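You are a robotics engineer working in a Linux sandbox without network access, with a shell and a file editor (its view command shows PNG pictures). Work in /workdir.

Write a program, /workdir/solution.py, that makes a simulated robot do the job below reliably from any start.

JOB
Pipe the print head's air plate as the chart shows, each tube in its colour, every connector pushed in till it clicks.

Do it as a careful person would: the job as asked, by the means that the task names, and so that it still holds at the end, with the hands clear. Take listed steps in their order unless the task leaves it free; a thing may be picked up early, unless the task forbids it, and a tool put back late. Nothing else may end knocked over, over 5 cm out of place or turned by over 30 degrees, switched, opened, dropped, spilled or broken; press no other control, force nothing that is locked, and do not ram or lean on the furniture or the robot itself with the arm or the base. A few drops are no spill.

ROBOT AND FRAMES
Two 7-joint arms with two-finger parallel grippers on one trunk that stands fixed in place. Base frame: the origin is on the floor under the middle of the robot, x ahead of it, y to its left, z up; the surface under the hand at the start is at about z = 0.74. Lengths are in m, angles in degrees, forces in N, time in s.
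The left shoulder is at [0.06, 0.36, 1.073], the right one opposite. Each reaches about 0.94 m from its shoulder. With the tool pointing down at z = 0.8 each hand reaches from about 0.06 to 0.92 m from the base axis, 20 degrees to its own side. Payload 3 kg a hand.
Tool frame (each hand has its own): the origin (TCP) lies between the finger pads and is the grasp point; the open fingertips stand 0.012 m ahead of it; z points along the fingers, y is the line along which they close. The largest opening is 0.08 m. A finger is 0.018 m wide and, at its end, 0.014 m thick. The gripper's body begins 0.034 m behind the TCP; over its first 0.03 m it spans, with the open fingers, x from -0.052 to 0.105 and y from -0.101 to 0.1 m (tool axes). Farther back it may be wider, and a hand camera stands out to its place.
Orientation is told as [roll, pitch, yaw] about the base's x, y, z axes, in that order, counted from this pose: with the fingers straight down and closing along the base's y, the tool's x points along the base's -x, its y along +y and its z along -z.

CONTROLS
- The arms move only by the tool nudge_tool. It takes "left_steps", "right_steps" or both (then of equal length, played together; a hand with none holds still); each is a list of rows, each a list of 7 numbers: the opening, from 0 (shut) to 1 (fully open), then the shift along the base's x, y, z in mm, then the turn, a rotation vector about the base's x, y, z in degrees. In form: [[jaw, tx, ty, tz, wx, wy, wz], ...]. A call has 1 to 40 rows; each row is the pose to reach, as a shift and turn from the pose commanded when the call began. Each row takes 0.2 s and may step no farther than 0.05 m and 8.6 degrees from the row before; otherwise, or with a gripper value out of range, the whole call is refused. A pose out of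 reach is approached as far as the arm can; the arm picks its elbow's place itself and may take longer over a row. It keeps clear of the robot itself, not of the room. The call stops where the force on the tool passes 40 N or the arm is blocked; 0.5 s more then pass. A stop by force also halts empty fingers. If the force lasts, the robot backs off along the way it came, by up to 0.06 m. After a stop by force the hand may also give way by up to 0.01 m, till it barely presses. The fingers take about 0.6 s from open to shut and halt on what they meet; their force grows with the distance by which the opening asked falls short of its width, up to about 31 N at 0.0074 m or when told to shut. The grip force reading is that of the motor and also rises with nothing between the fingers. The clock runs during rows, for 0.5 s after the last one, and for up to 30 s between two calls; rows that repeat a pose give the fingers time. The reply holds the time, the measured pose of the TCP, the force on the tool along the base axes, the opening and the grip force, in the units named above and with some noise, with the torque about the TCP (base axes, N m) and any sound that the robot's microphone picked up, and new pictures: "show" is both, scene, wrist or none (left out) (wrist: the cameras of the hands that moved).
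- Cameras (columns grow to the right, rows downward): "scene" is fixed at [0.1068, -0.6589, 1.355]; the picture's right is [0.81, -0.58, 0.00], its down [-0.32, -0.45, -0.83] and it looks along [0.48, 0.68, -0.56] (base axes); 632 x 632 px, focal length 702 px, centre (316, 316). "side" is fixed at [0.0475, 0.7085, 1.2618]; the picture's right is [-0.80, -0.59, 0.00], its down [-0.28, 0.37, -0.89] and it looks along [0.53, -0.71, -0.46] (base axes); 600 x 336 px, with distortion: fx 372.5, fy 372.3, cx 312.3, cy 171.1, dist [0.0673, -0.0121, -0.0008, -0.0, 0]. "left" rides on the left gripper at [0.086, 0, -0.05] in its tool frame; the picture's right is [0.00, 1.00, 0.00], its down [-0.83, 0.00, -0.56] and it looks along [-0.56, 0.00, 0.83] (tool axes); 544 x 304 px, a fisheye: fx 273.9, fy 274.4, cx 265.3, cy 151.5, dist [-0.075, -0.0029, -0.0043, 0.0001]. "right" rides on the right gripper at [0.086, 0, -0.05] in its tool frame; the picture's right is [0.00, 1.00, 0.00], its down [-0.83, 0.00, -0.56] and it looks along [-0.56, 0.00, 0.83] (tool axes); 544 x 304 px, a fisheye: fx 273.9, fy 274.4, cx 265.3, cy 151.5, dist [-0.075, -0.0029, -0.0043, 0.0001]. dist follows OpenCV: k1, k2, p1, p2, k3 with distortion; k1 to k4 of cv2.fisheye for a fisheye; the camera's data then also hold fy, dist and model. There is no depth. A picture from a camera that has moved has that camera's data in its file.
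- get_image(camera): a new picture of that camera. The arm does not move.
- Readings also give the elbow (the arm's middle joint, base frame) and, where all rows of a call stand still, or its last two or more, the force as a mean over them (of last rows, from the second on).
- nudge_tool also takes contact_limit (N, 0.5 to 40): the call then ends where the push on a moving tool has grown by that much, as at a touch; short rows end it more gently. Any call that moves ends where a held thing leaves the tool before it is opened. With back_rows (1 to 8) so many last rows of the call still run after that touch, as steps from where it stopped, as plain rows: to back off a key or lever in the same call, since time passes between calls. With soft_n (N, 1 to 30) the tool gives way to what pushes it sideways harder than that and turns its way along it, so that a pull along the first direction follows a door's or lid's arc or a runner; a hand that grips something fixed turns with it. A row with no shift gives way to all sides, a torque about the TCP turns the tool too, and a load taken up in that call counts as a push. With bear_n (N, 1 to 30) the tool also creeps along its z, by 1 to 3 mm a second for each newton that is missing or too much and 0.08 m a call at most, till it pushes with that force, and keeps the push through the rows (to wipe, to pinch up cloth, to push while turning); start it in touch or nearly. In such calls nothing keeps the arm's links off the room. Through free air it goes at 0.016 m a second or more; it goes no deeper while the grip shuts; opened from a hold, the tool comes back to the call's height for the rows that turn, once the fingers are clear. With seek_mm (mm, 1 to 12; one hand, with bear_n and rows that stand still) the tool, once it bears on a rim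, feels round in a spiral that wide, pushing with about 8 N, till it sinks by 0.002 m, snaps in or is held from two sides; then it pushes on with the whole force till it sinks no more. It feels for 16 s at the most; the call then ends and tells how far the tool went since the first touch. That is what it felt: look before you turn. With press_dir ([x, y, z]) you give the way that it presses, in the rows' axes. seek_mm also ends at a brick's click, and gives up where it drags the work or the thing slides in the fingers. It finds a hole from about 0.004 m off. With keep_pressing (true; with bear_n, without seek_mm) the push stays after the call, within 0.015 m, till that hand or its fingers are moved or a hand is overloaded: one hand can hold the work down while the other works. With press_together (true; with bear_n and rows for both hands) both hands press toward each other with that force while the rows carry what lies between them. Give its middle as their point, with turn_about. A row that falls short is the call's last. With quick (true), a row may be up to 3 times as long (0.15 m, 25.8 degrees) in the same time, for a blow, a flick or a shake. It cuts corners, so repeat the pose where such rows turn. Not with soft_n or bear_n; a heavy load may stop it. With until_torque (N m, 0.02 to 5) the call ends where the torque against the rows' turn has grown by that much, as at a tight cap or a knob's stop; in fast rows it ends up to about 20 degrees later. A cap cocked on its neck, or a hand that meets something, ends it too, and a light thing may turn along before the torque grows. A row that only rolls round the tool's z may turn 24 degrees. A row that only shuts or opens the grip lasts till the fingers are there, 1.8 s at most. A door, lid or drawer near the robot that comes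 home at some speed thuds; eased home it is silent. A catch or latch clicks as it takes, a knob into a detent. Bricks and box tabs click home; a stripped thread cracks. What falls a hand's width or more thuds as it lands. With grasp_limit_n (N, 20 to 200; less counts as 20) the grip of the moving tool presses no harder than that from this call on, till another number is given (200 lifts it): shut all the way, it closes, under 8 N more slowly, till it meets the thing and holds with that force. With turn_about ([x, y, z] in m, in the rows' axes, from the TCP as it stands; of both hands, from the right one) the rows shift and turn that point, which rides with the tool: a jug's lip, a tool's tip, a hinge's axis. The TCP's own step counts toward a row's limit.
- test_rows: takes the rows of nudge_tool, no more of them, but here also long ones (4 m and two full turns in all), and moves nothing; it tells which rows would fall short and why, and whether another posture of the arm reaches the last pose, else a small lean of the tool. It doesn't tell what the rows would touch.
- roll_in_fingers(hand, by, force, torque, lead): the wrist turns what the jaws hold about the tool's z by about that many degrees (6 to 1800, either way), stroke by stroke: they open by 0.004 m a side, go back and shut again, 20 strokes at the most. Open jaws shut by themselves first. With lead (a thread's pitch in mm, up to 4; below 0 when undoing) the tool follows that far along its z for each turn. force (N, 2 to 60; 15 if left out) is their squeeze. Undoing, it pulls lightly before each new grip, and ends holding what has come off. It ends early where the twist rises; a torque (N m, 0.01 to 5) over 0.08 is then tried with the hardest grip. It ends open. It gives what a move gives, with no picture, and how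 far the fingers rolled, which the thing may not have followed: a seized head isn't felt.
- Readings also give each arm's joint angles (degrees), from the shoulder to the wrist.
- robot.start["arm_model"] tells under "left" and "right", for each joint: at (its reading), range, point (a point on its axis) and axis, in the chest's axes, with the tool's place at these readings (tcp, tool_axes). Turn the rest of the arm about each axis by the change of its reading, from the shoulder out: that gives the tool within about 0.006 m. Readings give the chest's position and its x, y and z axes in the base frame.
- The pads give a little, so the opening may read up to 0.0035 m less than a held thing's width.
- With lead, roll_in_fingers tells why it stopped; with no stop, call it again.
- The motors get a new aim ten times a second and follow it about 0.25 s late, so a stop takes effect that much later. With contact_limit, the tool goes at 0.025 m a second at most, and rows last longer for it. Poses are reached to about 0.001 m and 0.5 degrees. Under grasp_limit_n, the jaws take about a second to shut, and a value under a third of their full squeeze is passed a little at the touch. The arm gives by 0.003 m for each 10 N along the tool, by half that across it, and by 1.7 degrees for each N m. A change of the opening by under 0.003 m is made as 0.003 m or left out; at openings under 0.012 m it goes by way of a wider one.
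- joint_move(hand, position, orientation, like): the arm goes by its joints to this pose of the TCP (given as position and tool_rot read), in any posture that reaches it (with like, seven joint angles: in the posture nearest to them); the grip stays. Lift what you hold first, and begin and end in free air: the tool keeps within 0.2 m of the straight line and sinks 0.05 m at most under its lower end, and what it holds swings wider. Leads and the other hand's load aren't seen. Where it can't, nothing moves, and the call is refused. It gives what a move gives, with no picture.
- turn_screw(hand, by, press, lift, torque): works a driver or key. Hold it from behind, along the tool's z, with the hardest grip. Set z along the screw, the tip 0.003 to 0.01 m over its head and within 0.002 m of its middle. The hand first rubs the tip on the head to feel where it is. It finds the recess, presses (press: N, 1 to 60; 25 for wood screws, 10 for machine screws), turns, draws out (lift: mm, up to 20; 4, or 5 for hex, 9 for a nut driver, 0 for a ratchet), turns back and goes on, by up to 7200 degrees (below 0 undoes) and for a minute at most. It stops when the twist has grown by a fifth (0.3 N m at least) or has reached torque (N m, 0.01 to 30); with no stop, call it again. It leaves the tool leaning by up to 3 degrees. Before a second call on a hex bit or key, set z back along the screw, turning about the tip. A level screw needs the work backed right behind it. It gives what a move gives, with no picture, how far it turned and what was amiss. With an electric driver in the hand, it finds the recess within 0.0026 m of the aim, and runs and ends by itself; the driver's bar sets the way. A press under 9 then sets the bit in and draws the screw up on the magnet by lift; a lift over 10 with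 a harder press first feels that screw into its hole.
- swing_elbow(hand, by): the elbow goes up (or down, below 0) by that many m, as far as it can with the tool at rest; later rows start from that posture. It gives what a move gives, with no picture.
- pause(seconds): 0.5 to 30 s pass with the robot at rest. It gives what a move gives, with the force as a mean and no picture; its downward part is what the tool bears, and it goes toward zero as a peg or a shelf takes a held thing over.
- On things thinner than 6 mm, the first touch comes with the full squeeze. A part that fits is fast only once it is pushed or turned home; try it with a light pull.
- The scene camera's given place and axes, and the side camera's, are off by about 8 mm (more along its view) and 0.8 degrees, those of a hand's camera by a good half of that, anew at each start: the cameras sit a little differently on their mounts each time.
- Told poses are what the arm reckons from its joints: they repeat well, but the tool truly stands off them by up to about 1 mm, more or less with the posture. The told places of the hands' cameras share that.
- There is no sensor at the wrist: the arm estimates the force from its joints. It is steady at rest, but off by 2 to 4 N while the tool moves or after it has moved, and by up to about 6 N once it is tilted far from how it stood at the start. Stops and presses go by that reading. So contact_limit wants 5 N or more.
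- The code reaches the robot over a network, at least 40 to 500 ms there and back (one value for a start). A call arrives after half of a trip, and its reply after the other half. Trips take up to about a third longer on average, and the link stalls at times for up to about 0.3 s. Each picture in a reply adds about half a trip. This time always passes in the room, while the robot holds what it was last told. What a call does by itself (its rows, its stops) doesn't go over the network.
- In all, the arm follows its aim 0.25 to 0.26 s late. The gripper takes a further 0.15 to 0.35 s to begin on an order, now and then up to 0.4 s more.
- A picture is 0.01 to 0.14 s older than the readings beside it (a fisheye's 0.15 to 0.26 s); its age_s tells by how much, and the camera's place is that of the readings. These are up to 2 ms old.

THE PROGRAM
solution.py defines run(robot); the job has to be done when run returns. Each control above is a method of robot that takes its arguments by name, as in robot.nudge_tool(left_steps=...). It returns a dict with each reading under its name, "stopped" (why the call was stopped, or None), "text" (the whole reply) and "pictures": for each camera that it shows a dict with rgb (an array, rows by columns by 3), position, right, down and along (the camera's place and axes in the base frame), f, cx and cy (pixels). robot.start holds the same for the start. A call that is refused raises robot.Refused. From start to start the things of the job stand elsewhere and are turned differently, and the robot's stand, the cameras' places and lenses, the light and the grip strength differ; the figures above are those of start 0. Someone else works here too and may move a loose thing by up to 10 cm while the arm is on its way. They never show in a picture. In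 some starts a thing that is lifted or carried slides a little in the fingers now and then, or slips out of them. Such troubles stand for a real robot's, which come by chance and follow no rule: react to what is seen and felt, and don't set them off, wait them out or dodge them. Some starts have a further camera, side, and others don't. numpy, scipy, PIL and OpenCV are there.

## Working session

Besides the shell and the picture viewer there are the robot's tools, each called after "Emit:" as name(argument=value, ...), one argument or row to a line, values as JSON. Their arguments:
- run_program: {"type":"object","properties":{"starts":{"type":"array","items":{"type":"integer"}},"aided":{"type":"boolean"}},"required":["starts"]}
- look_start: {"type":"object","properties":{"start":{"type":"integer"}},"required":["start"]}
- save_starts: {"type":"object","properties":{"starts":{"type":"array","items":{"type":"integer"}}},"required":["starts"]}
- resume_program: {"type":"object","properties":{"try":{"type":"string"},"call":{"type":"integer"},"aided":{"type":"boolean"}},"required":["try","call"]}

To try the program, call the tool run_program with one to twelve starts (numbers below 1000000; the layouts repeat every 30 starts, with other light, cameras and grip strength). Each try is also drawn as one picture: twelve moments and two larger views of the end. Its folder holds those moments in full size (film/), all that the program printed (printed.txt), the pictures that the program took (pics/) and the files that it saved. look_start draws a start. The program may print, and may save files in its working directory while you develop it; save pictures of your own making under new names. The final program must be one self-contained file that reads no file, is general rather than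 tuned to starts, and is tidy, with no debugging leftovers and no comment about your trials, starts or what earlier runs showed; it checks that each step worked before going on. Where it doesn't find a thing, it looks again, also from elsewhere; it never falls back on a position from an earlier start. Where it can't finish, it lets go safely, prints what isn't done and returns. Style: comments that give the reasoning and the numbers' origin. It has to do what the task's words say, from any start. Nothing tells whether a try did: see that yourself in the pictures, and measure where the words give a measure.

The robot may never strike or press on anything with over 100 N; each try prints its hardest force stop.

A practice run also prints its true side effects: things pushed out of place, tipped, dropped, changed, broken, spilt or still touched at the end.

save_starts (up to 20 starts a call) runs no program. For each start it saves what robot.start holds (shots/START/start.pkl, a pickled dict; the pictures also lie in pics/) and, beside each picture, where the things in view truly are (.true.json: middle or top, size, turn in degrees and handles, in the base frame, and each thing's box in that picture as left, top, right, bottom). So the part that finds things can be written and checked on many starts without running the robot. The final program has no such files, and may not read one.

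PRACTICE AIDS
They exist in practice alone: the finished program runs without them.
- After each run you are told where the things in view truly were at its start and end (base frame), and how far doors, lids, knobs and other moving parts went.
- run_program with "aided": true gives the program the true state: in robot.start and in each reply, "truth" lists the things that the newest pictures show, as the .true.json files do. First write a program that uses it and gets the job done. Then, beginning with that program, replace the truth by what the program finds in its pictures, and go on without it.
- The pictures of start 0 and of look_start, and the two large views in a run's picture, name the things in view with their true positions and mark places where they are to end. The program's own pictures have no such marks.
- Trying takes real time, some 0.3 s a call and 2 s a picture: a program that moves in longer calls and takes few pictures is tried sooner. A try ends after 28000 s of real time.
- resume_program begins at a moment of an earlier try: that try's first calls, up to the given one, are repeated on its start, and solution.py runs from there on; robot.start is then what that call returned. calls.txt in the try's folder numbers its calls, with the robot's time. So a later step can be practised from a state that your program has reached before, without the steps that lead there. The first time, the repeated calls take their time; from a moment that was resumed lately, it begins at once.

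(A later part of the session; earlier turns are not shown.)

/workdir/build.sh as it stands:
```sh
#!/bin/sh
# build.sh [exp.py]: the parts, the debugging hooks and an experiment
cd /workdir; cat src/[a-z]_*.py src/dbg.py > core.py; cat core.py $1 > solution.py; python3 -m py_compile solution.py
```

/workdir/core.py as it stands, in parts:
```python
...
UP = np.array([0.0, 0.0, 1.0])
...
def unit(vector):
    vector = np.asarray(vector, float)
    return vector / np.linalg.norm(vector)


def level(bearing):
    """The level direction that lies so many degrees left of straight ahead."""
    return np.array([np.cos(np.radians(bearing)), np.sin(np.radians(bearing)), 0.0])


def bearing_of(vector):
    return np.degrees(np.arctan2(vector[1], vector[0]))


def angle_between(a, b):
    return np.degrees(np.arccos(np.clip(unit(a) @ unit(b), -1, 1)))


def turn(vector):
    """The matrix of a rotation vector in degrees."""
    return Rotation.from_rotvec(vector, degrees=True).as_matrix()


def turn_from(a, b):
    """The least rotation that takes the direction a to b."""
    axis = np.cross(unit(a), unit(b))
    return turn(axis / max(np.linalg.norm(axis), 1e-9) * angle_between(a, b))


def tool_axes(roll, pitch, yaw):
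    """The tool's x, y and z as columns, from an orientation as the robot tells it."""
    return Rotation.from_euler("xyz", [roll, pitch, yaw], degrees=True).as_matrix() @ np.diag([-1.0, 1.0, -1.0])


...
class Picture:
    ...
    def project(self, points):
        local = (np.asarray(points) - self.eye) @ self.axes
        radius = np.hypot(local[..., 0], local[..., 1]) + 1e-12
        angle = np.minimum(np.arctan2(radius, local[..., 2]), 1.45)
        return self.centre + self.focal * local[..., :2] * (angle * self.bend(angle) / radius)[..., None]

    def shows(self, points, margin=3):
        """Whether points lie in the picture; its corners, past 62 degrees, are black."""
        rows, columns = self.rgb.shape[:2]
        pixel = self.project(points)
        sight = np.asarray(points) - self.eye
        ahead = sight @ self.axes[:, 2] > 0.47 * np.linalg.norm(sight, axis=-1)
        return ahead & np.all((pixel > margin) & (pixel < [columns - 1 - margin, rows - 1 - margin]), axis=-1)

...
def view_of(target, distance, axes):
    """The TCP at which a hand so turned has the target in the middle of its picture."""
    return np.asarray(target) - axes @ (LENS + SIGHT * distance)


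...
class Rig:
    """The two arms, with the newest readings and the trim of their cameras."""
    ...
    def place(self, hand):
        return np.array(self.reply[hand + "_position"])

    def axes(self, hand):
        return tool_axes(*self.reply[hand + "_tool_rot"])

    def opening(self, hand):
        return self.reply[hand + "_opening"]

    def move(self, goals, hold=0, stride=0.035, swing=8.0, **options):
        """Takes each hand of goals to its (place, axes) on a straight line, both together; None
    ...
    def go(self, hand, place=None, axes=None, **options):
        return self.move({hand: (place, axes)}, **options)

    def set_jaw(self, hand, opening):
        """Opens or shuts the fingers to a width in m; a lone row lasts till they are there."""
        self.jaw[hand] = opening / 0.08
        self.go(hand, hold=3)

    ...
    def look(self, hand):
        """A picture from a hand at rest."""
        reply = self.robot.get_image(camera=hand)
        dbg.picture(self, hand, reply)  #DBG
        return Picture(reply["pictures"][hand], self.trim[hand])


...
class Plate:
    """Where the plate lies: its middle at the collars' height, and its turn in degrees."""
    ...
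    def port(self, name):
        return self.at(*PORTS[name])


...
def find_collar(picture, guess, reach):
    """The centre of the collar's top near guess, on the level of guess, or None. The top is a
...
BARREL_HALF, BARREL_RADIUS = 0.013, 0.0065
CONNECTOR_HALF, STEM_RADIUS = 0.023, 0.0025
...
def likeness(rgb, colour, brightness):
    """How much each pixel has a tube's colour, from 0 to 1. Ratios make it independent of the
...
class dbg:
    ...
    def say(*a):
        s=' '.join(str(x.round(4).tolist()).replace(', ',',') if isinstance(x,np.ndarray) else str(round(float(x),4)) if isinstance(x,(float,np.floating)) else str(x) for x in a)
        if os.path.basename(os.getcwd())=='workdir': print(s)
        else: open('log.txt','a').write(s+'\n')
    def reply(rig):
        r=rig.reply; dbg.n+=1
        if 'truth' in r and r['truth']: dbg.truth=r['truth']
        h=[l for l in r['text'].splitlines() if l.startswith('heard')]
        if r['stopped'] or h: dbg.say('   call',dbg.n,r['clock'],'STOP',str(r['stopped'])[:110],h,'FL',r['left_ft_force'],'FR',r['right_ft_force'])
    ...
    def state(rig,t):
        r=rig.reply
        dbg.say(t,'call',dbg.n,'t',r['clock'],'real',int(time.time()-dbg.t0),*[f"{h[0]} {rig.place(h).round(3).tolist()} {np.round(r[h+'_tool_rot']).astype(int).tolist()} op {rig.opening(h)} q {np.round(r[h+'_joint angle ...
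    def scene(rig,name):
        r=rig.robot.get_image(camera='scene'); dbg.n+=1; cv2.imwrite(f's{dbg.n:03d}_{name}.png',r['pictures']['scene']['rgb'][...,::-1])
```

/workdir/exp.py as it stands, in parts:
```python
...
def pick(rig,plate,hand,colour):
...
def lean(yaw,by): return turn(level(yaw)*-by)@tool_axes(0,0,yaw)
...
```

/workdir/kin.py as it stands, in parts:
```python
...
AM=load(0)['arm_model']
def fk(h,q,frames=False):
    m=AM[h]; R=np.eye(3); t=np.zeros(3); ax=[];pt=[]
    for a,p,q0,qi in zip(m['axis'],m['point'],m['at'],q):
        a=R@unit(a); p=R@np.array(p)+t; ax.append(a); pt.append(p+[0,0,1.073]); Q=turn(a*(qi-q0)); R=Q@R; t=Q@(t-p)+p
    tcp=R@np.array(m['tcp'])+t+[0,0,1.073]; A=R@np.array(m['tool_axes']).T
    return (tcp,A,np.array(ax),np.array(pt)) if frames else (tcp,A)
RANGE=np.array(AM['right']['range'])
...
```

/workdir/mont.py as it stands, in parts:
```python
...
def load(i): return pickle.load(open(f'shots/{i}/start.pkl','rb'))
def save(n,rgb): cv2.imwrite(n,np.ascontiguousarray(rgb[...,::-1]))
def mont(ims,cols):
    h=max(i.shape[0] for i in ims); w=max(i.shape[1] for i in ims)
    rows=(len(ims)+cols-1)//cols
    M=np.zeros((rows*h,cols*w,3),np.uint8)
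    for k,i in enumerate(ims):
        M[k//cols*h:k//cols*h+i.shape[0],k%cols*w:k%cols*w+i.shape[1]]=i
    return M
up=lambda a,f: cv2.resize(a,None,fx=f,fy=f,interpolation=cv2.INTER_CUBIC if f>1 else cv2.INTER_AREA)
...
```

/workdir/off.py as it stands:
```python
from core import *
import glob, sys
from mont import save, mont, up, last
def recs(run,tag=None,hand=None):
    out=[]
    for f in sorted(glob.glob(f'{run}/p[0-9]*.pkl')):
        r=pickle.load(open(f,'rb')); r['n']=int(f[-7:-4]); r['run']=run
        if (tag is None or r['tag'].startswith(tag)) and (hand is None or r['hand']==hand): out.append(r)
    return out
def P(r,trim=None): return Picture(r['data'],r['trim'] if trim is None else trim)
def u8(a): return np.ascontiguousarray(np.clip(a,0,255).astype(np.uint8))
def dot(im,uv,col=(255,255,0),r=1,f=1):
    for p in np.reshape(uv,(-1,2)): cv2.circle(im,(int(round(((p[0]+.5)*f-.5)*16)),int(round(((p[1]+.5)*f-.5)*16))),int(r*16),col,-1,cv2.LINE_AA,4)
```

```bash
cd /workdir && cat mont.py e1.py kin.py && ls runs/013_start0 runs/014_start0 && python3 -c "
from off import *
for r in recs('runs/013_start0'): print(r['n'],r['tag'],r['hand'],r['reply']['right_position'],r['reply']['right_tool_rot'])
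"; cat runs/013_start0/log.txt | cut -c1-260
```

```text
import sys, pickle, cv2, numpy as np
def load(i): return pickle.load(open(f'shots/{i}/start.pkl','rb'))
def save(n,rgb): cv2.imwrite(n,np.ascontiguousarray(rgb[...,::-1]))
def mont(ims,cols):
    h=max(i.shape[0] for i in ims); w=max(i.shape[1] for i in ims)
    rows=(len(ims)+cols-1)//cols
    M=np.zeros((rows*h,cols*w,3),np.uint8)
    for k,i in enumerate(ims):
        M[k//cols*h:k//cols*h+i.shape[0],k%cols*w:k%cols*w+i.shape[1]]=i
    return M
up=lambda a,f: cv2.resize(a,None,fx=f,fy=f,interpolation=cv2.INTER_CUBIC if f>1 else cv2.INTER_AREA)
import glob
def last(): return sorted(glob.glob('runs/*'))[-1]
def pic(n,c,run=None): return pickle.load(open(f'{run or last()}/{n}.pkl','rb'))['pictures'][c]
def im(n,c,run=None,flip=False):
    a=pic(n,c,run)['rgb']; return a[::-1,::-1] if flip else a
def known(rig,run='013_start0'):
    m,y,rig.trim=pickle.load(open(f'/workdir/runs/{run}/cal.pkl','rb')); return Plate(m,y)
def run(robot):
    rig=Rig(robot); plate=known(rig)
    rig.go('right',[.5,-.1,1.08],tool_axes(0,-10,95))
    pick(rig,plate,'left','black')
    H=np.array([.47,.2,1.22]); rig.go('left',H,tool_axes(0,0,0),stride=.025); dbg.state(rig,'hanger')
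    guess=H+level(0)*.035-UP*.245; az=-90; R=tool_axes(0,-40,az+180); rig.jaw['right']=.4
    dbg.tag='hang'
    for side in (1,-1):
        rig.go('right',guess-R@GRIP+level(az)*.07+UP*.04+side*.045*level(az+90),R,hold=2); rig.look('right')
    c,tilt=truth_near(guess); dbg.say('hang',c,tilt,'guess off',c-guess); dbg.state(rig,'view')
    assert np.linalg.norm(c-guess)<.06
    dbg.tag='probe'
    for alpha,roll,off in ((40,0,-.01),(50,0,-.01),(30,0,-.01),(30,12,-.01),(30,20,-.01),(30,28,-.01),(30,-20,-.01)):
        R=turn(level(az)*roll)@tool_axes(0,-alpha,az+180); p=c+R@np.array([np.sin(np.radians(alpha)),0,np.cos(np.radians(alpha))])*-.005
        rig.go('right',p+level(az)*.05,R); rig.go('right',p+level(az)*off,R,stride=.01,hold=8); rig.look('right'); c2,t=truth_near(c)
        dbg.say(alpha,roll,'offset',-(c2-rig.place('right'))@level(az)*1000,'moved',(c2-c)*1000,t)
        rig.go('right',p+level(az)*.05,R)
from off import *
from mont import load
AM=load(0)['arm_model']
def fk(h,q,frames=False):
    m=AM[h]; R=np.eye(3); t=np.zeros(3); ax=[];pt=[]
    for a,p,q0,qi in zip(m['axis'],m['point'],m['at'],q):
        a=R@unit(a); p=R@np.array(p)+t; ax.append(a); pt.append(p+[0,0,1.073]); Q=turn(a*(qi-q0)); R=Q@R; t=Q@(t-p)+p
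    tcp=R@np.array(m['tcp'])+t+[0,0,1.073]; A=R@np.array(m['tool_axes']).T
    return (tcp,A,np.array(ax),np.array(pt)) if frames else (tcp,A)
RANGE=np.array(AM['right']['range'])
def step_to(h,q,p,R,n=None):
    "least-norm tracking along a straight line"
    q=np.array(q,float); p0,R0=fk(h,q); w=Rotation.from_matrix(R@R0.T).as_rotvec()
    n=n or int(max(np.linalg.norm(p-p0)/.02,np.degrees(np.linalg.norm(w))/4))+2
    for t in list(np.arange(1,n+1)/n)+[1,1]:
        tcp,A,ax,pt=fk(h,q,True); e=np.r_[p0+(p-p0)*t-tcp,.3*Rotation.from_matrix(Rotation.from_rotvec(w*t).as_matrix()@R0@A.T).as_rotvec()]
        J=np.r_[np.cross(ax,tcp-pt).T,.3*ax.T]
        q+=np.degrees(J.T@np.linalg.solve(J@J.T+1e-4*np.eye(6),e))
    return q
def wrist(h,q): return fk(h,q,True)[3][4]
runs/013_start0:
cal.pkl
calls.txt
film
film.png
log.txt
p002.pkl
p004.pkl
p006.pkl
p008.pkl
p010.pkl
p013.pkl
p015.pkl
p017.pkl
p019.pkl
p021.pkl
p029.pkl
p031.pkl
p034.pkl
p036.pkl
p039.pkl
p041.pkl
p043.pkl
p046.pkl
p052.pkl
p054.pkl
p057.pkl
p059.pkl
p064.pkl
p066.pkl
p068.pkl
p071.pkl
p078.pkl
p080.pkl
p088.pkl
p090.pkl
p093.pkl
p095.pkl
p098.pkl
p100.pkl
p102.pkl
p105.pkl
p111.pkl
p113.pkl
p116.pkl
p118.pkl
p123.pkl
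p125.pkl
p127.pkl
p130.pkl
pics
printed.txt
s037_took1.png
s044_hover.png
s060_took2.png
s069_hover.png
s076_done.png
s096_took1.png
s103_hover.png
s119_took2.png
s128_hover.png
s135_done.png
solution.py

runs/014_start0:
calls.txt
film
film.png
log.txt
p003.pkl
p005.pkl
p012.pkl
p014.pkl
p017.pkl
p021.pkl
p025.pkl
p029.pkl
p033.pkl
p037.pkl
p041.pkl
pics
printed.txt
solution.py
2 first right [0.5533, -0.0802, 1.0792] [0.1, 30.0, 0.0]
4 cal right [0.5725, -0.0543, 0.9214] [0.0, 25.2, -49.8]
6 cal right [0.5712, 0.1188, 0.9217] [0.2, 24.9, 10.2]
8 cal right [0.5246, 0.0186, 0.9322] [-0.4, -5.3, 54.8]
10 cal right [0.5423, -0.0336, 0.9235] [0.3, 20.2, 114.8]
13 cal left [0.4209, -0.35, 1.1202] [0.1, 0.1, 60.3]
15 cal left [0.4208, -0.3499, 1.1202] [0.1, 0.1, 60.3]
17 cal left [0.4207, -0.3498, 1.1202] [0.1, 0.1, 60.3]
19 table left [0.4208, -0.3498, 1.1202] [0.1, 0.1, 60.3]
21 hover left [0.4208, -0.3498, 1.1202] [0.1, 0.1, 60.3]
29 hang right [0.5541, 0.1406, 1.03] [0.0, -39.8, 59.9]
31 hang right [0.4773, 0.1867, 1.0304] [-0.1, -40.2, 60.2]
34 pre right [0.6133, 0.2238, 0.7822] [-0.4, -40.1, 60.5]
36 held right [0.6142, 0.2233, 0.7821] [-0.5, -40.1, 60.8]
39 port right [0.6355, 0.1344, 0.9199] [0.2, -40.3, 54.9]
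41 port right [0.5855, 0.1699, 0.9201] [0.2, -39.9, 54.7]
43 hover right [0.6101, 0.1528, 0.8597] [0.2, -39.9, 54.7]
46 in right [0.6117, 0.1543, 0.7797] [-0.8, -31.8, 55.2]
52 hang right [0.5949, 0.126, 0.9698] [0.1, -40.0, 70.0]
54 hang right [0.5099, 0.1561, 0.9704] [0.1, -40.0, 70.0]
57 pre right [0.6197, 0.2134, 0.794] [-1.2, -39.1, 69.1]
59 held right [0.6212, 0.2105, 0.7962] [-0.4, -39.4, 69.2]
64 port right [0.4867, -0.0444, 0.9334] [-0.4, -39.9, 35.2]
66 port right [0.4527, 0.0049, 0.9331] [0.1, -40.2, 34.9]
68 hover right [0.4702, -0.0203, 0.8732] [0.1, -40.2, 34.9]
71 in right [0.4703, -0.0194, 0.8499] [0.2, -39.8, 34.8]
78 table left [0.421, -0.3491, 1.1194] [-0.3, 0.1, 59.7]
80 hover left [0.4209, -0.3494, 1.1194] [-0.3, 0.1, 59.7]
88 hang right [0.5536, 0.1403, 1.0299] [0.2, -39.9, 59.8]
90 hang right [0.4773, 0.1851, 1.0305] [0.1, -40.0, 59.9]
93 pre right [0.5424, 0.2232, 0.9792] [-0.6, -39.9, 60.4]
95 held right [0.5423, 0.2232, 0.9791] [-0.6, -39.9, 60.4]
98 port right [0.6758, 0.0979, 0.8878] [0.1, -40.0, 54.9]
100 port right [0.6263, 0.1316, 0.8878] [0.1, -40.0, 54.9]
102 hover right [0.6515, 0.1151, 0.8276] [0.1, -40.0, 54.9]
105 in right [0.6531, 0.1174, 0.8152] [-0.2, -40.3, 57.9]
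111 hang right [0.5932, 0.0613, 0.9712] [0.0, -40.0, 69.6]
113 hang right [0.5099, 0.093, 0.971] [0.1, -40.0, 70.1]
116 pre right [0.5764, 0.1327, 0.9306] [0.1, -40.0, 70.1]
118 held right [0.5764, 0.1327, 0.9305] [0.1, -40.0, 70.0]
123 port right [0.5065, -0.0236, 0.888] [0.1, -39.8, 39.9]
125 port right [0.468, 0.021, 0.8882] [-0.3, -40.0, 40.2]
127 hover right [0.4862, 0.0009, 0.8344] [-0.1, -40.1, 40.0]
130 in right [0.4859, 0.0013, 0.8302] [-0.2, -39.5, 40.1]
calibrated 76 0.18 [0.5797,0.0302,0.7957,0.0173] [-2.0,3.0,-0.8,-3.1,-5.6,-8.2] [-1.9,0.2,0.3,5.1,0.3,-4.6]
pinch 0.0 [0.4566,0.3708,0.744] 111.5521
   call 23 39.0 STOP stopped in row 2 (left hand): the force on the tool changed by as much as was asked; the commanded pose now li [] FL [1.0, 0.1, 0.8] FR [-1.2, 0.0, -0.3]
down call 23 t 39.0 real 38 l [0.456,0.371,0.753] [0,0,112] op 0.0164 q [4,22,-3,153,13,5,100] r [0.421,-0.35,1.12] [0,0,60] op 0.08 q [3,-36,-1,145,-1,71,-58]
pinched call 24 t 40.9 real 41 l [0.457,0.371,0.752] [0,0,112] op 0.0027 q [4,22,-3,153,13,5,100] r [0.421,-0.35,1.12] [0,0,60] op 0.08 q [3,-36,-1,145,-1,71,-58]
lifted call 25 t 44.2 real 47 l [0.456,0.371,1.061] [0,0,112] op 0.0027 q [9,-26,-10,146,-5,60,114] r [0.421,-0.35,1.12] [0,0,60] op 0.08 q [3,-36,-1,145,-1,71,-58]
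hanger call 26 t 48.5 real 55 l [0.52,0.25,1.219] [0,0,-30] op 0.0027 q [40,-17,-22,114,-6,82,-11] r [0.421,-0.35,1.12] [0,0,60] op 0.08 q [3,-36,-1,145,-1,70,-58]
hang [0.658,0.264,0.746] 90 guess off [0.1037,0.0338,-0.239]
   call 32 60.5 STOP stopped in row 10 (right hand): the force on the tool passed its limit at 57 N (the readings are from after th [] FL [-1.1, 0.9, -1.1] FR [-5.3, -2.5, 3.0]
   call 33 61.5 STOP stopped in row 2 (right hand): the force on the tool passed its limit at 40 N (the readings are from after the [] FL [-0.3, 0.4, 0.5] FR [-8.0, -1.1, 1.3]
pre [0.658,0.264,0.746] 90
held [-20.2682,-17.8166,64.4198] 90
took call 36 t 64.2 real 84 l [0.52,0.25,1.219] [0,0,-30] op 0.0027 q [40,-17,-22,114,-6,82,-11] r [0.614,0.223,0.782] [0,-40,61] op 0.0 q [34,62,17,83,11,-2,-35]
over port [0.0003,0.075,-0.0497]
hover call 43 t 72.0 real 101 l [0.613,0.243,1.01] [-35,0,40] op 0.0027 q [38,0,-27,135,54,27,6] r [0.61,0.153,0.86] [0,-40,55] op 0.0 q [28,45,18,104,12,-6,-30]
 None
in [0.0003,0.075,-0.0497]
   call 48 88.6 STOP stopped in row 1 (right hand): the force on the tool changed by as much as was asked; the commanded pose now l [] FL [2.6, -0.3, 0.0] FR [-1.7, -0.4, -1.2]
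hang [0.658,0.264,0.746] 90 guess off [0.0796,0.0503,-0.1796]
   call 55 100.6 STOP stopped in row 8 (right hand): the force on the tool passed its limit at 137 N (the readings are from after th [] FL [1.0, 0.7, -1.0] FR [-3.2, -1.5, 1.4]
   call 56 101.9 STOP stopped in row 3 (right hand): the force on the tool passed its limit at 60 N (the readings are from after the [] FL [2.0, 1.3, -0.2] FR [-3.0, 2.0, 1.3]
pre [0.658,0.264,0.746] 90
held [-16.8814,-14.8526,78.9363] 90
took call 59 t 104.1 real 167 l [0.613,0.243,1.011] [-35,0,40] op 0.0027 q [38,0,-27,135,54,27,6] r [0.621,0.21,0.796] [0,-39,69] op 0.0 q [25,62,26,85,6,3,-44]
over port [-0.0047,-0.2264,-0.0497]
hover call 68 t 116.1 real 182 l [0.569,0.295,1.109] [-35,0,40] op 0.0298 q [29,-19,-25,140,29,36,23] r [0.47,-0.02,0.873] [0,-40,35] op 0.0 q [18,24,30,148,28,-33,-24]
 None
in [-0.0047,-0.2264,-0.0497]
pinch 0.7008 [0.6616,0.3647,0.744] 94.72
   call 82 148.1 STOP stopped in row 2 (left hand): the force on the tool changed by as much as was asked; the commanded pose now li [] FL [-0.8, 2.2, 1.1] FR [-0.4, -0.8, -1.2]
down call 82 t 148.1 real 215 l [0.662,0.364,0.752] [0,0,95] op 0.0165 q [21,42,-20,112,27,30,76] r [0.421,-0.349,1.119] [0,0,60] op 0.022 q [2,-36,0,145,0,70,-58]
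pinched call 83 t 150.1 real 219 l [0.662,0.364,0.752] [0,0,95] op 0.0026 q [20,42,-20,112,27,30,76] r [0.421,-0.349,1.119] [0,0,60] op 0.022 q [2,-36,0,145,0,70,-58]
lifted call 84 t 153.4 real 232 l [0.662,0.365,1.06] [0,0,95] op 0.0026 q [30,11,-32,108,7,63,90] r [0.421,-0.349,1.119] [0,0,60] op 0.022 q [2,-36,0,145,0,70,-58]
hanger call 85 t 157.3 real 239 l [0.52,0.25,1.22] [0,0,-30] op 0.0026 q [43,-18,-25,114,-7,83,-10] r [0.421,-0.349,1.119] [0,0,60] op 0.022 q [2,-36,0,145,0,70,-58]
hang [0.545,0.23,0.975] 3 guess off [-0.0093,-0.0002,-0.01]
pre [0.548,0.234,0.975] 3
held [-6.7341,0.4934,10.9704] 3
took call 95 t 172.6 real 277 l [0.52,0.25,1.22] [0,0,-30] op 0.0026 q [42,-18,-25,114,-7,82,-10] r [0.542,0.223,0.979] [-1,-40,60] op 0.0116 q [43,31,10,105,16,5,-26]
over port [0.0003,0.001,0.0273]
hover call 102 t 180.3 real 303 l [0.613,0.179,1.011] [-35,0,40] op 0.0026 q [43,2,-25,133,55,23,11] r [0.652,0.115,0.828] [0,-40,55] op 0.0116 q [20,51,23,100,14,-5,-41]
 None
in [0.0023,0.004,0.0183]
   call 107 OFF right 0.0048 0 [13,49,28,106,10,-7,-42]
hang [0.579,0.14,0.925] 14 guess off [0.0009,-0.0097,-0.0009]
pre [0.58,0.14,0.925] 14
held [-3.7634,0.3798,9.0329] 12
took call 118 t 217.1 real 403 l [0.613,0.178,1.011] [-35,0,40] op 0.0026 q [43,2,-24,133,55,23,11] r [0.576,0.133,0.93] [0,-40,70] op 0.012 q [6,37,40,113,6,3,-44]
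   call 126 OFF right 0.0067 0.1 [41,30,-1,143,0,-33,0]
over port [-0.0017,0.0026,0.0343]
hover call 127 t 227.7 real 430 l [0.568,0.232,1.109] [-35,0,40] op 0.0296 q [35,-18,-23,140,29,31,29] r [0.486,0.001,0.834] [0,-40,40] op 0.0119 q [41,30,-1,143,0,-33,0]
 None
in [-0.0017,0.0026,0.0303]
   call 132 OFF right 0.0361 0 [39,30,2,143,3,-33,-3]
```

```bash
cd /workdir && python3 -c "
from off import *
R={r['n']:r for r in recs('runs/013_start0')}
save('v/a.png',mont([R[n]['data']['rgb'] for n in (88,90,93,95,98,102,111,113)],2))
"
```

```text
(no output)
```

View /workdir/v/a.png

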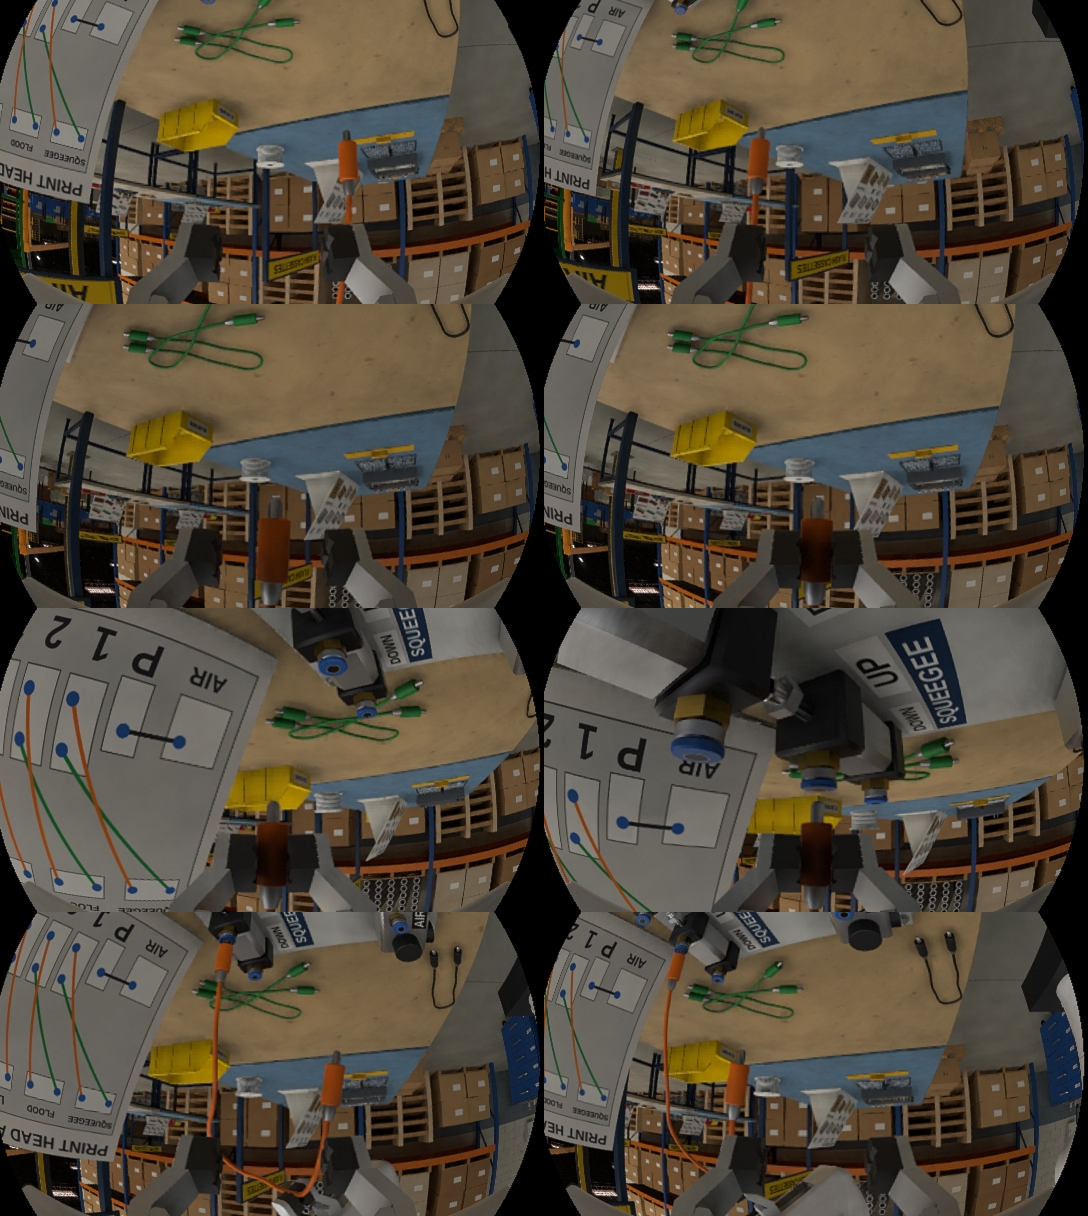

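```bash
cd /workdir && python3 -c "
from off import *
R={r['n']:r for r in recs('runs/013_start0')}
Q={r['n']:r for r in recs('runs/014_start0')}
def crop(r,u,v): return up(u8(r['data']['rgb'][v-75:v+75,u-45:u+45]*1.6),3)
ims=[crop(R[88],347,165),crop(R[93],273,228),crop(R[95],273,228),crop(R[102],273,228),crop(R[111],333,175),crop(R[116],273,228),crop(R[118],273,228),crop(R[127],273,228)]
save('v/a.png',mont(ims,4))
print([t for t in R[88]['truth'] if 'connector' in t['name']][4])
for n,r in Q.items(): print(n,r['tag'],r['reply']['right_position'],r['reply']['right_tool_rot'])
"
```

```text
{'name': 'orange tube connector', 'centre': [0.479, 0.28, 1.133], 'size': [0.013, 0.013, 0.046], 'yaw': -142.0, 'tilt': 16, 'foot_top_z': [1.109, 1.157]}
3 table [0.5006, -0.1002, 1.0805] [-0.1, -9.9, 95.0]
5 hover [0.5006, -0.1002, 1.0806] [-0.1, -9.9, 95.0]
12 hang [0.5499, 0.1226, 1.0193] [-0.1, -40.0, 90.0]
14 hang [0.46, 0.123, 1.0203] [-0.1, -40.1, 90.0]
17 probe [0.5028, 0.2089, 0.9981] [0.0, -39.8, 90.0]
21 probe [0.5031, 0.2079, 0.9978] [0.0, -49.7, 89.8]
25 probe [0.5033, 0.2091, 0.9979] [0.1, -29.8, 90.2]
29 probe [0.5021, 0.2085, 0.9974] [-14.1, -29.2, 97.3]
33 probe [0.5011, 0.21, 0.9977] [-22.6, -27.9, 101.1]
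37 probe [0.5011, 0.2088, 0.9973] [-31.7, -26.1, 105.2]
41 probe [0.5046, 0.2093, 0.998] [22.7, -28.1, 78.9]
```

View /workdir/v/a.png

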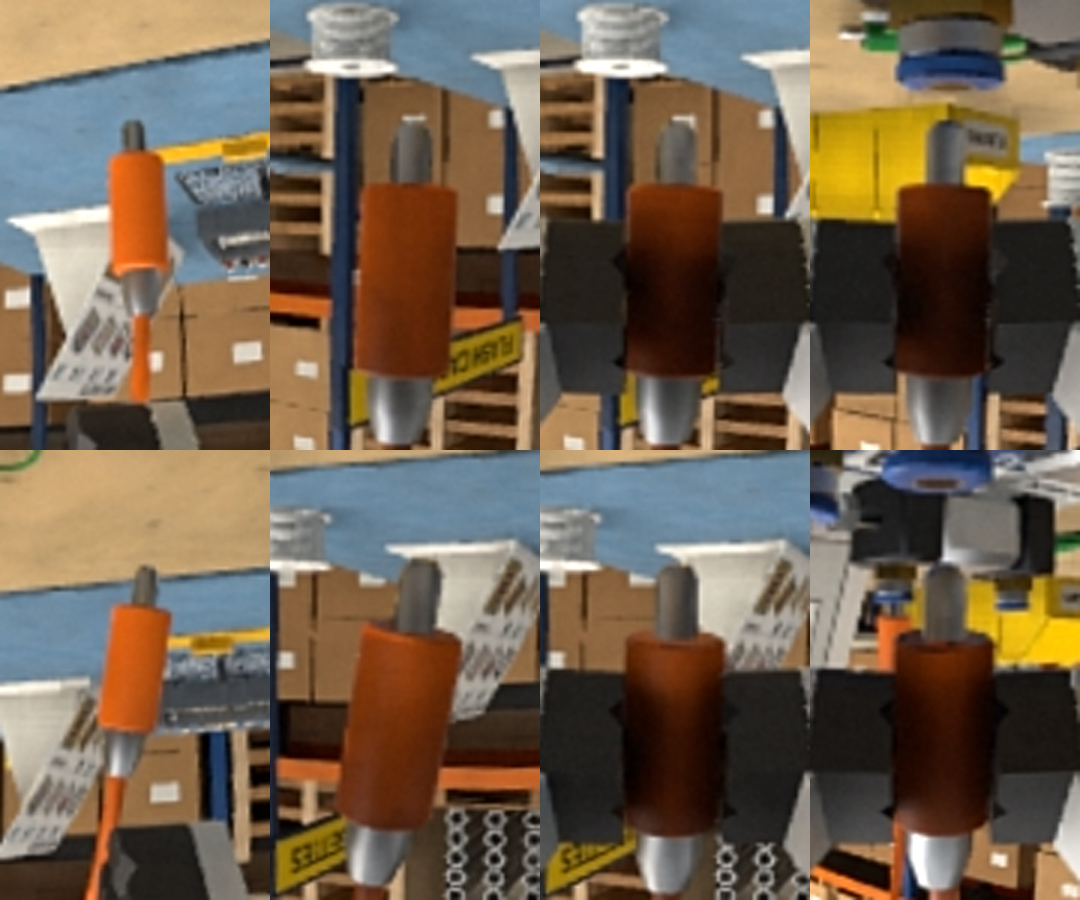

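```bash
cd /workdir && cat > src/e_fit.py <<'EOF'

# ---------------------------------------------------------------- a connector in the air

class Connector:
    """The middle of a connector's barrel, and the way its stem points."""

    def __init__(self, middle, axis):
        self.middle, self.axis = np.asarray(middle, float), unit(axis)

    def along(self, distance):
        return self.middle + np.multiply.outer(distance, self.axis)

    def facing(self, picture):
        """The two directions square to the axis: across the picture, and towards the camera."""
        across = unit(np.cross(self.axis, picture.eye - self.middle))
        return across, np.cross(across, self.axis)

    def changed(self, change):
        return Connector(self.middle + change[:3], self.axis + change[3:])


def colour_map(picture, colour):
    """The likeness of each pixel. A black barrel is told from the picture's brighter half."""
    return likeness(picture.rgb, colour, np.percentile(picture.rgb.mean(axis=-1), 70))


def spot_connector(pictures, colour, guess, reach):
    """The place within reach of guess where every picture has a barrel's patch of the colour,
    with other colours at its sides and ends. Gives the connector and its score, up to 1."""
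    offsets = np.stack(np.meshgrid(*[np.arange(-r, r + 1e-6, 0.002) for r in reach]), axis=-1).reshape(-1, 3)
    scores = []
    for picture in pictures:
        like, (across, _) = colour_map(picture, colour), guess.facing(picture)
        middle = picture.project(guess.middle)

        def mean_at(spots):
            """The likeness, as a picture, averaged over spots (mm along, across) round each pixel."""
            shifts = picture.project([guess.along(a / 1000) + across * b / 1000 for a, b in spots]) - middle
            return np.mean([ndimage.shift(like, -shift[::-1], order=1) for shift in shifts], axis=0)

        inside = mean_at([(a, b) for a in (-9, -3, 3, 9) for b in (-3, 0, 3)])
        sides = [mean_at([(a, b) for a in (-8, 0, 8)]) for b in (-11, 11)]
        ends = mean_at([(a, b) for a in (-19, 19) for b in (-3, 0, 3)])
        fit = inside - (np.maximum(*sides) + ends) / 2
        places = guess.middle + offsets
        pixels = picture.project(places)
        scores.append(ndimage.map_coordinates(fit, pixels.T[::-1], order=1) * picture.shows(places))
    score = (np.min(scores, axis=0) + np.mean(scores, axis=0)) / 2
    return Connector(guess.middle + offsets[score.argmax()], guess.axis), score.max()


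def outline(connector, picture):
    """Points on the barrel's outline as a picture sees it, and the way out of the barrel at each."""
    across, front = connector.facing(picture)
    points, normals = [], []
    for way in (-1, 1):
        for distance in np.linspace(-0.0105, 0.0105, 8):
            points.append(connector.along(distance) + way * BARREL_RADIUS * across)
            normals.append(way * across)
        # Of an end that faces the camera, the far rim is the outline; the metal hides its middle.
        end = connector.along(way * BARREL_HALF)
        far = way * connector.axis @ (picture.eye - end) > 0
        for angle in np.radians([-55, -48, -41, 41, 48, 55] if far else [-50, -30, -10, 10, 30, 50]):
            points.append(end + BARREL_RADIUS * (np.sin(angle) * across + np.cos(angle) * (-front if far else front)))
            normals.append(way * connector.axis)
    return np.array(points), np.array(normals)


def find_edges(picture, like, points, normals, reach):
    """For each point, the pixel within reach along its normal where the colour changes most on
    the way out of the tube's colour. Gives the pixels, their normals and the edges' strength."""
    pixels = picture.project(points)
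    outward = picture.project(points + normals * 1e-4) - pixels
    outward /= np.linalg.norm(outward, axis=1, keepdims=True)
    steps = np.arange(-reach - 2, reach + 2.01, 0.125)
    lines = (pixels[:, None] + outward[:, None] * steps[:, None]).astype(np.float32)
    colours, likes = (cv2.remap(image, lines[..., 0], lines[..., 1], cv2.INTER_CUBIC) for image in (picture.rgb, like))
    change = np.linalg.norm(ndimage.gaussian_filter1d(colours, 5, axis=1, order=1), axis=-1)
    leaving = np.clip(likes[:, :-32] - likes[:, 32:], 0, 1)
    strength = change[:, 16:-16] * (leaving > 0.15)
    best = strength.argmax(axis=1)
    found = (strength.max(axis=1) > 0) & (best > 0) & (best < strength.shape[1] - 1)
    return pixels + outward * steps[16 + best, None], outward, found


def fit_connector(pictures, colour, connector):
    """Fits the barrel's outline to its edges in the pictures. Gives the connector and the share
    of its outline that lies within a pixel of an edge."""
    likes = [colour_map(picture, colour) for picture in pictures]
    for reach in (6, 4, 2, 2):
        edges = [find_edges(picture, like, *outline(connector, picture), reach)
                 for picture, like in zip(pictures, likes)]

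        def misfit(change):
            moved = connector.changed(change)
            errors = [np.sum((picture.project(outline(moved, picture)[0]) - pixels) * outward, axis=1) * found
                      for picture, (pixels, outward, found) in zip(pictures, edges)]
            return np.concatenate(errors + [change / ([0.02] * 3 + [0.5] * 3)])

        result = least_squares(misfit, np.zeros(6), loss="soft_l1", f_scale=0.3, x_scale=[0.001] * 3 + [0.05] * 3,
                               diff_step=None, max_nfev=15)
        connector = connector.changed(result.x)
    return connector, np.mean(np.concatenate([found for _, _, found in edges]) & (np.abs(result.fun[:-6]) < 1))
EOF
./build.sh exp.py; cat > t10.py <<'EOF'
from off import *
import time
R={r['n']:r for r in recs('runs/013_start0')}; Q={r['n']:r for r in recs('runs/014_start0')}
def tr(r,p):
    t=min([t for t in r['truth'] if 'connector' in t['name']],key=lambda t:np.linalg.norm(np.array(t['centre'])-p)); return t
ims=[]
for rs,col,g in (([R[88],R[90]],'orange',[.554,.23,.985]),([R[111],R[113]],'orange',[.578,.15,.926]),([Q[12],Q[14]],'black',[.505,.2,.975])):
    pics=[P(r) for r in rs]; t0=time.time()
    c,s=spot_connector(pics,col,Connector(g,-UP),(.04,.04,.04)); t1=time.time()
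    f,q=fit_connector(pics,col,c); t=tr(rs[1],f.middle)
    dbg.say(col,c.middle,s,'fit',f.middle,q,'tilt',angle_between(f.axis,-UP),bearing_of(f.axis),'truth',t['centre'],t['tilt'],t['yaw'],t1-t0,time.time()-t1)
    for p in pics:
        im=up(u8(p.rgb*1.6),4); pts,nr=outline(f,p); dot(im,p.project(pts),f=4,r=1.5); e,_,ok=find_edges(p,colour_map(p,col),pts,nr,2); dot(im,e[ok],(0,255,255),f=4,r=1.2)
        dot(im,p.project(f.along(np.array([.023,-.023]))),(255,0,255),f=4,r=2)
        u,v=(p.project(f.middle)*4).astype(int); ims.append(im[v-200:v+200,u-90:u+90])
save('v/a.png',mont(ims,6))
EOF
python3 t10.py
```

```text
orange [0.544,0.226,0.973] 1.0 fit [0.5455,0.2289,0.9751] 0.8036 tilt 2.227 166.0876 truth [0.545, 0.23, 0.975] 3 -119.0 0.2425 0.1613
orange [0.58,0.142,0.922] 0.9985 fit [0.5801,0.1399,0.9248] 0.9107 tilt 14.0898 -145.0001 truth [0.579, 0.14, 0.925] 14 -83.0 0.1858 0.1544
black [0.505,0.194,0.991] 0.7821 fit [0.5034,0.1985,0.9923] 0.9286 tilt 1.5435 -155.987 truth [0.503, 0.199, 0.993] 3 89.0 0.2397 0.2069
```

View /workdir/v/a.png

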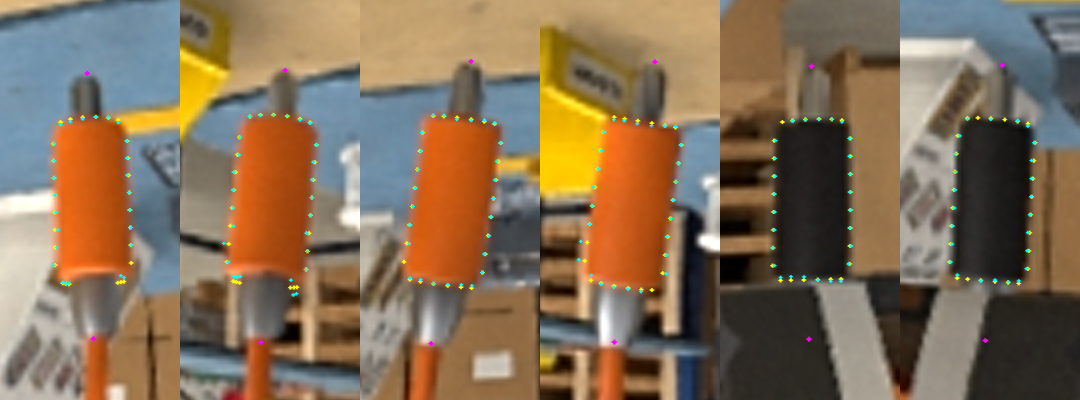

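```bash
cd /workdir && python3 -c "
from off import *
ims=[cv2.imread('runs/013_start0/'+n)[...,::-1] for n in ('s096_took1.png','s103_hover.png','s119_took2.png','s135_done.png')]
save('v/a.png',mont([u8(i[:520]*1.2) for i in ims],2))
from kin import *
tcp,A,ax,pt=fk('right',AM['right']['at'],True)
print(((pt-tcp)@A*1000).round()); print(RANGE)
"
```

```text
[[ 605. -190.   34.]
 [ 605. -190.   34.]
 [ 531. -172. -273.]
 [ 455. -147. -253.]
 [  84.  -27. -207.]
 [  84.  -27. -207.]
 [  -0.    0. -100.]]
[[-164.  164.]
 [ -99.   99.]
 [-164.  164.]
 [   6.  174.]
 [-164.  164.]
 [ -33.  179.]
 [-209.  119.]]
```

View /workdir/v/a.png

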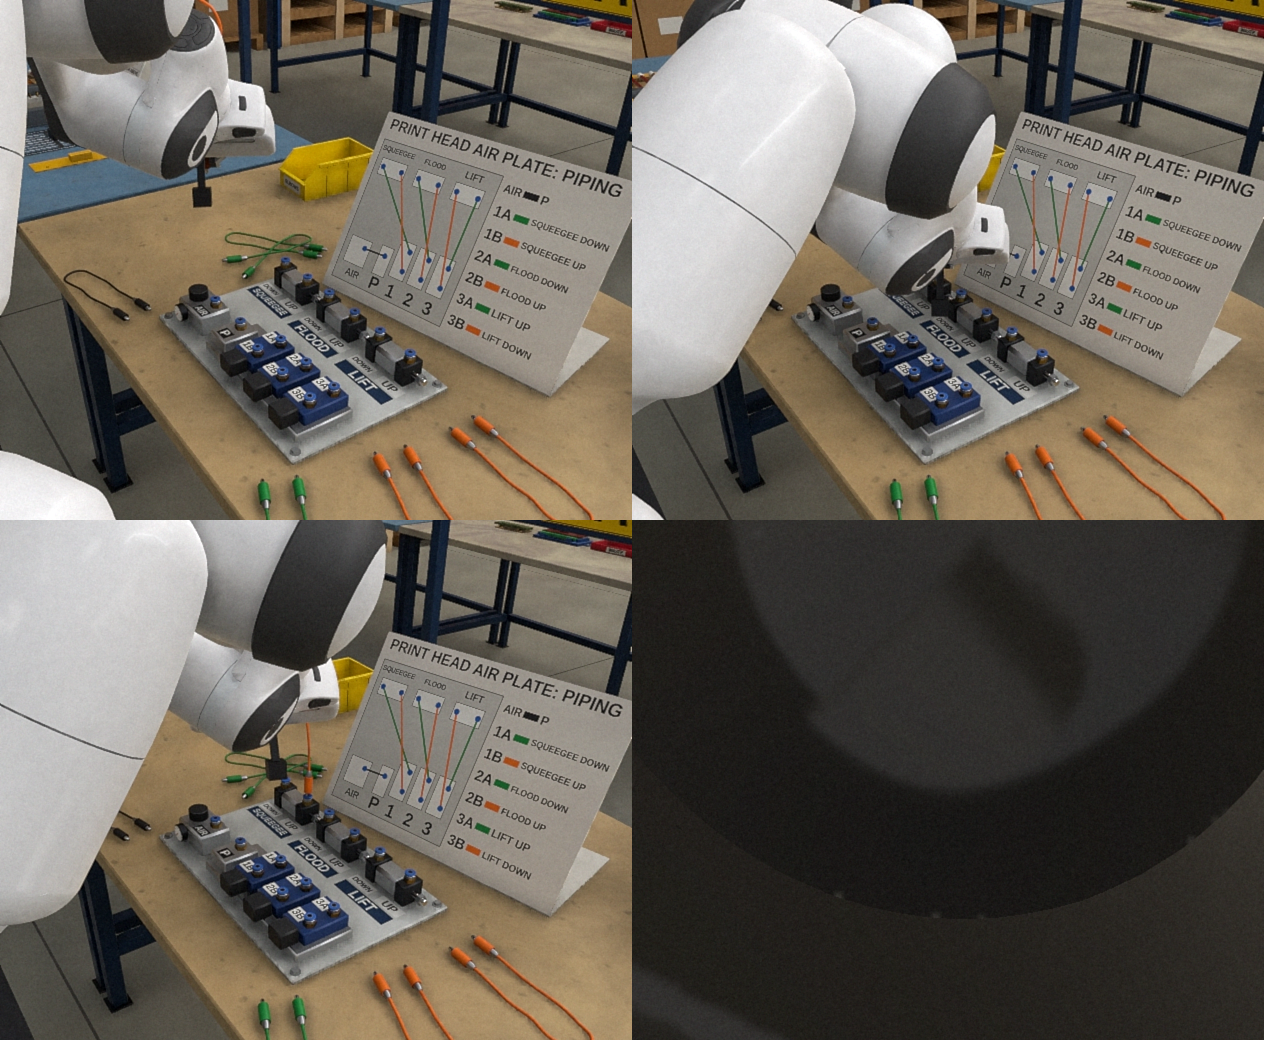

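```bash
cd /workdir && cat > e2.py <<'EOF'
def known(rig,run='013_start0'):
    m,y,rig.trim=pickle.load(open(f'/workdir/runs/{run}/cal.pkl','rb')); return Plate(m,y)
def tn(p):
    t=min([t for t in dbg.truth if 'connector' in t['name']],key=lambda t:np.linalg.norm(np.array(t['centre'])-p)); return np.array(t['centre']),t['tilt']
def see(rig,guess,az,colour):
    R=tool_axes(0,-25,az+180); pics=[]; dbg.tag='hang'
    for side in (1,-1):
        rig.go('right',guess+level(az)*.055+UP*.04+side*.04*level(az+90),R,hold=2); pics.append(rig.look('right'))
    c,s=spot_connector(pics,colour,Connector(guess,-UP),(.04,.04,.04)); f,q=fit_connector(pics,colour,c)
    dbg.say('seen',f.middle,s,q,'tilt',angle_between(f.axis,-UP),bearing_of(f.axis),'truth',*tn(f.middle)); assert q>.5
    return f
def grab(rig,f,az,alpha,roll,colour,off=.002,up=.003):
    R=turn_from(-UP,f.axis)@turn(level(az)*roll)@tool_axes(0,-alpha,az+180)
    p=f.middle-f.axis*up+level(az)*off
    rig.jaw['right']=.4
    rig.go('right',p+level(az)*.04,R); rig.go('right',p,R,stride=.01,hold=4); dbg.tag='pre'; rig.look('right'); c,t=tn(p); dbg.say('pre moved',(c-f.middle)*1000,t)
    rig.set_jaw('right',0)
    g=(f.middle-rig.place('right'))@rig.axes('right'); a=f.axis@rig.axes('right'); g[1]=0; a[1]=0; a=unit(a)
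    R=tool_axes(0,-np.degrees(np.arctan2(a[0],a[2])),az+180); rig.go('right',None,R,hold=2)
    dbg.tag='held'; rig.look('right'); c,t=tn(p)
    dbg.say('alpha',alpha,'roll',roll,'g',g*1000,'true g',(c-rig.place('right'))@rig.axes('right')*1000,'a',np.degrees(np.arctan2(a[0],a[2])),'tilt',t,'op',rig.opening('right'))
    return g,R
def run(robot):
    rig=Rig(robot); plate=known(rig)
    rig.go('right',[.5,-.1,1.08],tool_axes(0,-10,95))
    R=tool_axes(0,0,0); rig.go('right',[.45,-.05,1.0],R)
    RL=lean(0,80)@turn([0,34,0]); rig.go('left',view_of([.45,-.05,1.12],.35,RL),RL,hold=2); dbg.tag='shape'; rig.look('left'); dbg.state(rig,'shape')
    rig.go('right',[.45,-.05,1.0],tool_axes(0,0,90),hold=2); rig.look('left')
    rig.go('left',[.45,.4,1.12],R)
    rig.go('right',[.5,-.1,1.08],tool_axes(0,-10,95))
    pick(rig,plate,'left','black')
    H=np.array([.47,.2,1.2]); rig.go('left',H,tool_axes(0,0,0),stride=.025); dbg.state(rig,'hanger')
    guess=H+level(0)*.035-UP*.235; az=-90
    for k,(alpha,roll) in enumerate(((30,15),(30,-15),(30,22),(35,12),(33,16))):
        rig.jaw['right']=.8; f=see(rig,guess,az,'black'); guess=f.middle
        g,R=grab(rig,f,az,alpha,roll,'black')
        if k<4:
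            rig.set_jaw('right',.03); rig.go('right',rig.place('right')+level(az)*.05)
    a=np.degrees(np.arctan2(R[2,0],R[2,2])); port=plate.port('SQUEEGEE UP'); az2=-110; R=turn(UP*(az2-az))@R
    def to(h,side=0,deep=0,**k):
        c=port+UP*(CONNECTOR_HALF+h)+side*level(az2+90)+deep*level(az2)
        return rig.move({'right':(c-R@g,R)},**k)
    rig.move({'right':(port+UP*.12,R),'left':(port+UP*.31+level(150)*.05,lean(30,50))},stride=.025)
    rig.go('left',port+UP*.2+level(150)*.06)
    dbg.tag='port'; ps=[]
    for side in (.035,-.035):
        to(.04,side,.0,hold=2); ps.append(rig.look('right'))
    cs=[find_collar(p,port,.004) for p in ps]; dbg.say('collars',*[None if c is None else (c-port)*1000 for c in cs])
    dbg.state(rig,'over'); dbg.scene(rig,'over')
    for side,deep in ((0,0),(1,0),(2,0),(3,0),(-1,0),(-2,0),(-3,0),(0,1),(0,2),(0,3),(0,-1),(0,-2),(0,-3),(0,0)):
        to(.003,side/1e3,deep/1e3,hold=2,stride=.01); dbg.tag='hover'; rig.look('right'); t0=tn(port)
        to(-.006,side/1e3,deep/1e3,hold=1,stride=.002,contact_limit=8); dbg.tag='peck'; rig.look('right')
        tip=rig.place('right')+rig.axes('right')@g-UP*CONNECTOR_HALF
        dbg.say('peck',side,deep,'hover',(t0[0]-port)*1000,t0[1],'tip',(tip-port)*1000,'truth',(tn(port)[0]-port)*1000,tn(port)[1],rig.reply['right_ft_force'])
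        rig.go('right',rig.place('right')+UP*.008,stride=.004)
    to(.003,hold=2); rig.heard=''
    to(-.018,stride=.002,contact_limit=24,hold=2); dbg.say('push',rig.heard,rig.place('right')-port); dbg.tag='in'; rig.look('right'); dbg.say((tn(port)[0]-port)*1000)
EOF
cat exp_base.py e2.py > exp.py; ./build.sh exp.py
```

```text
(no output)
```

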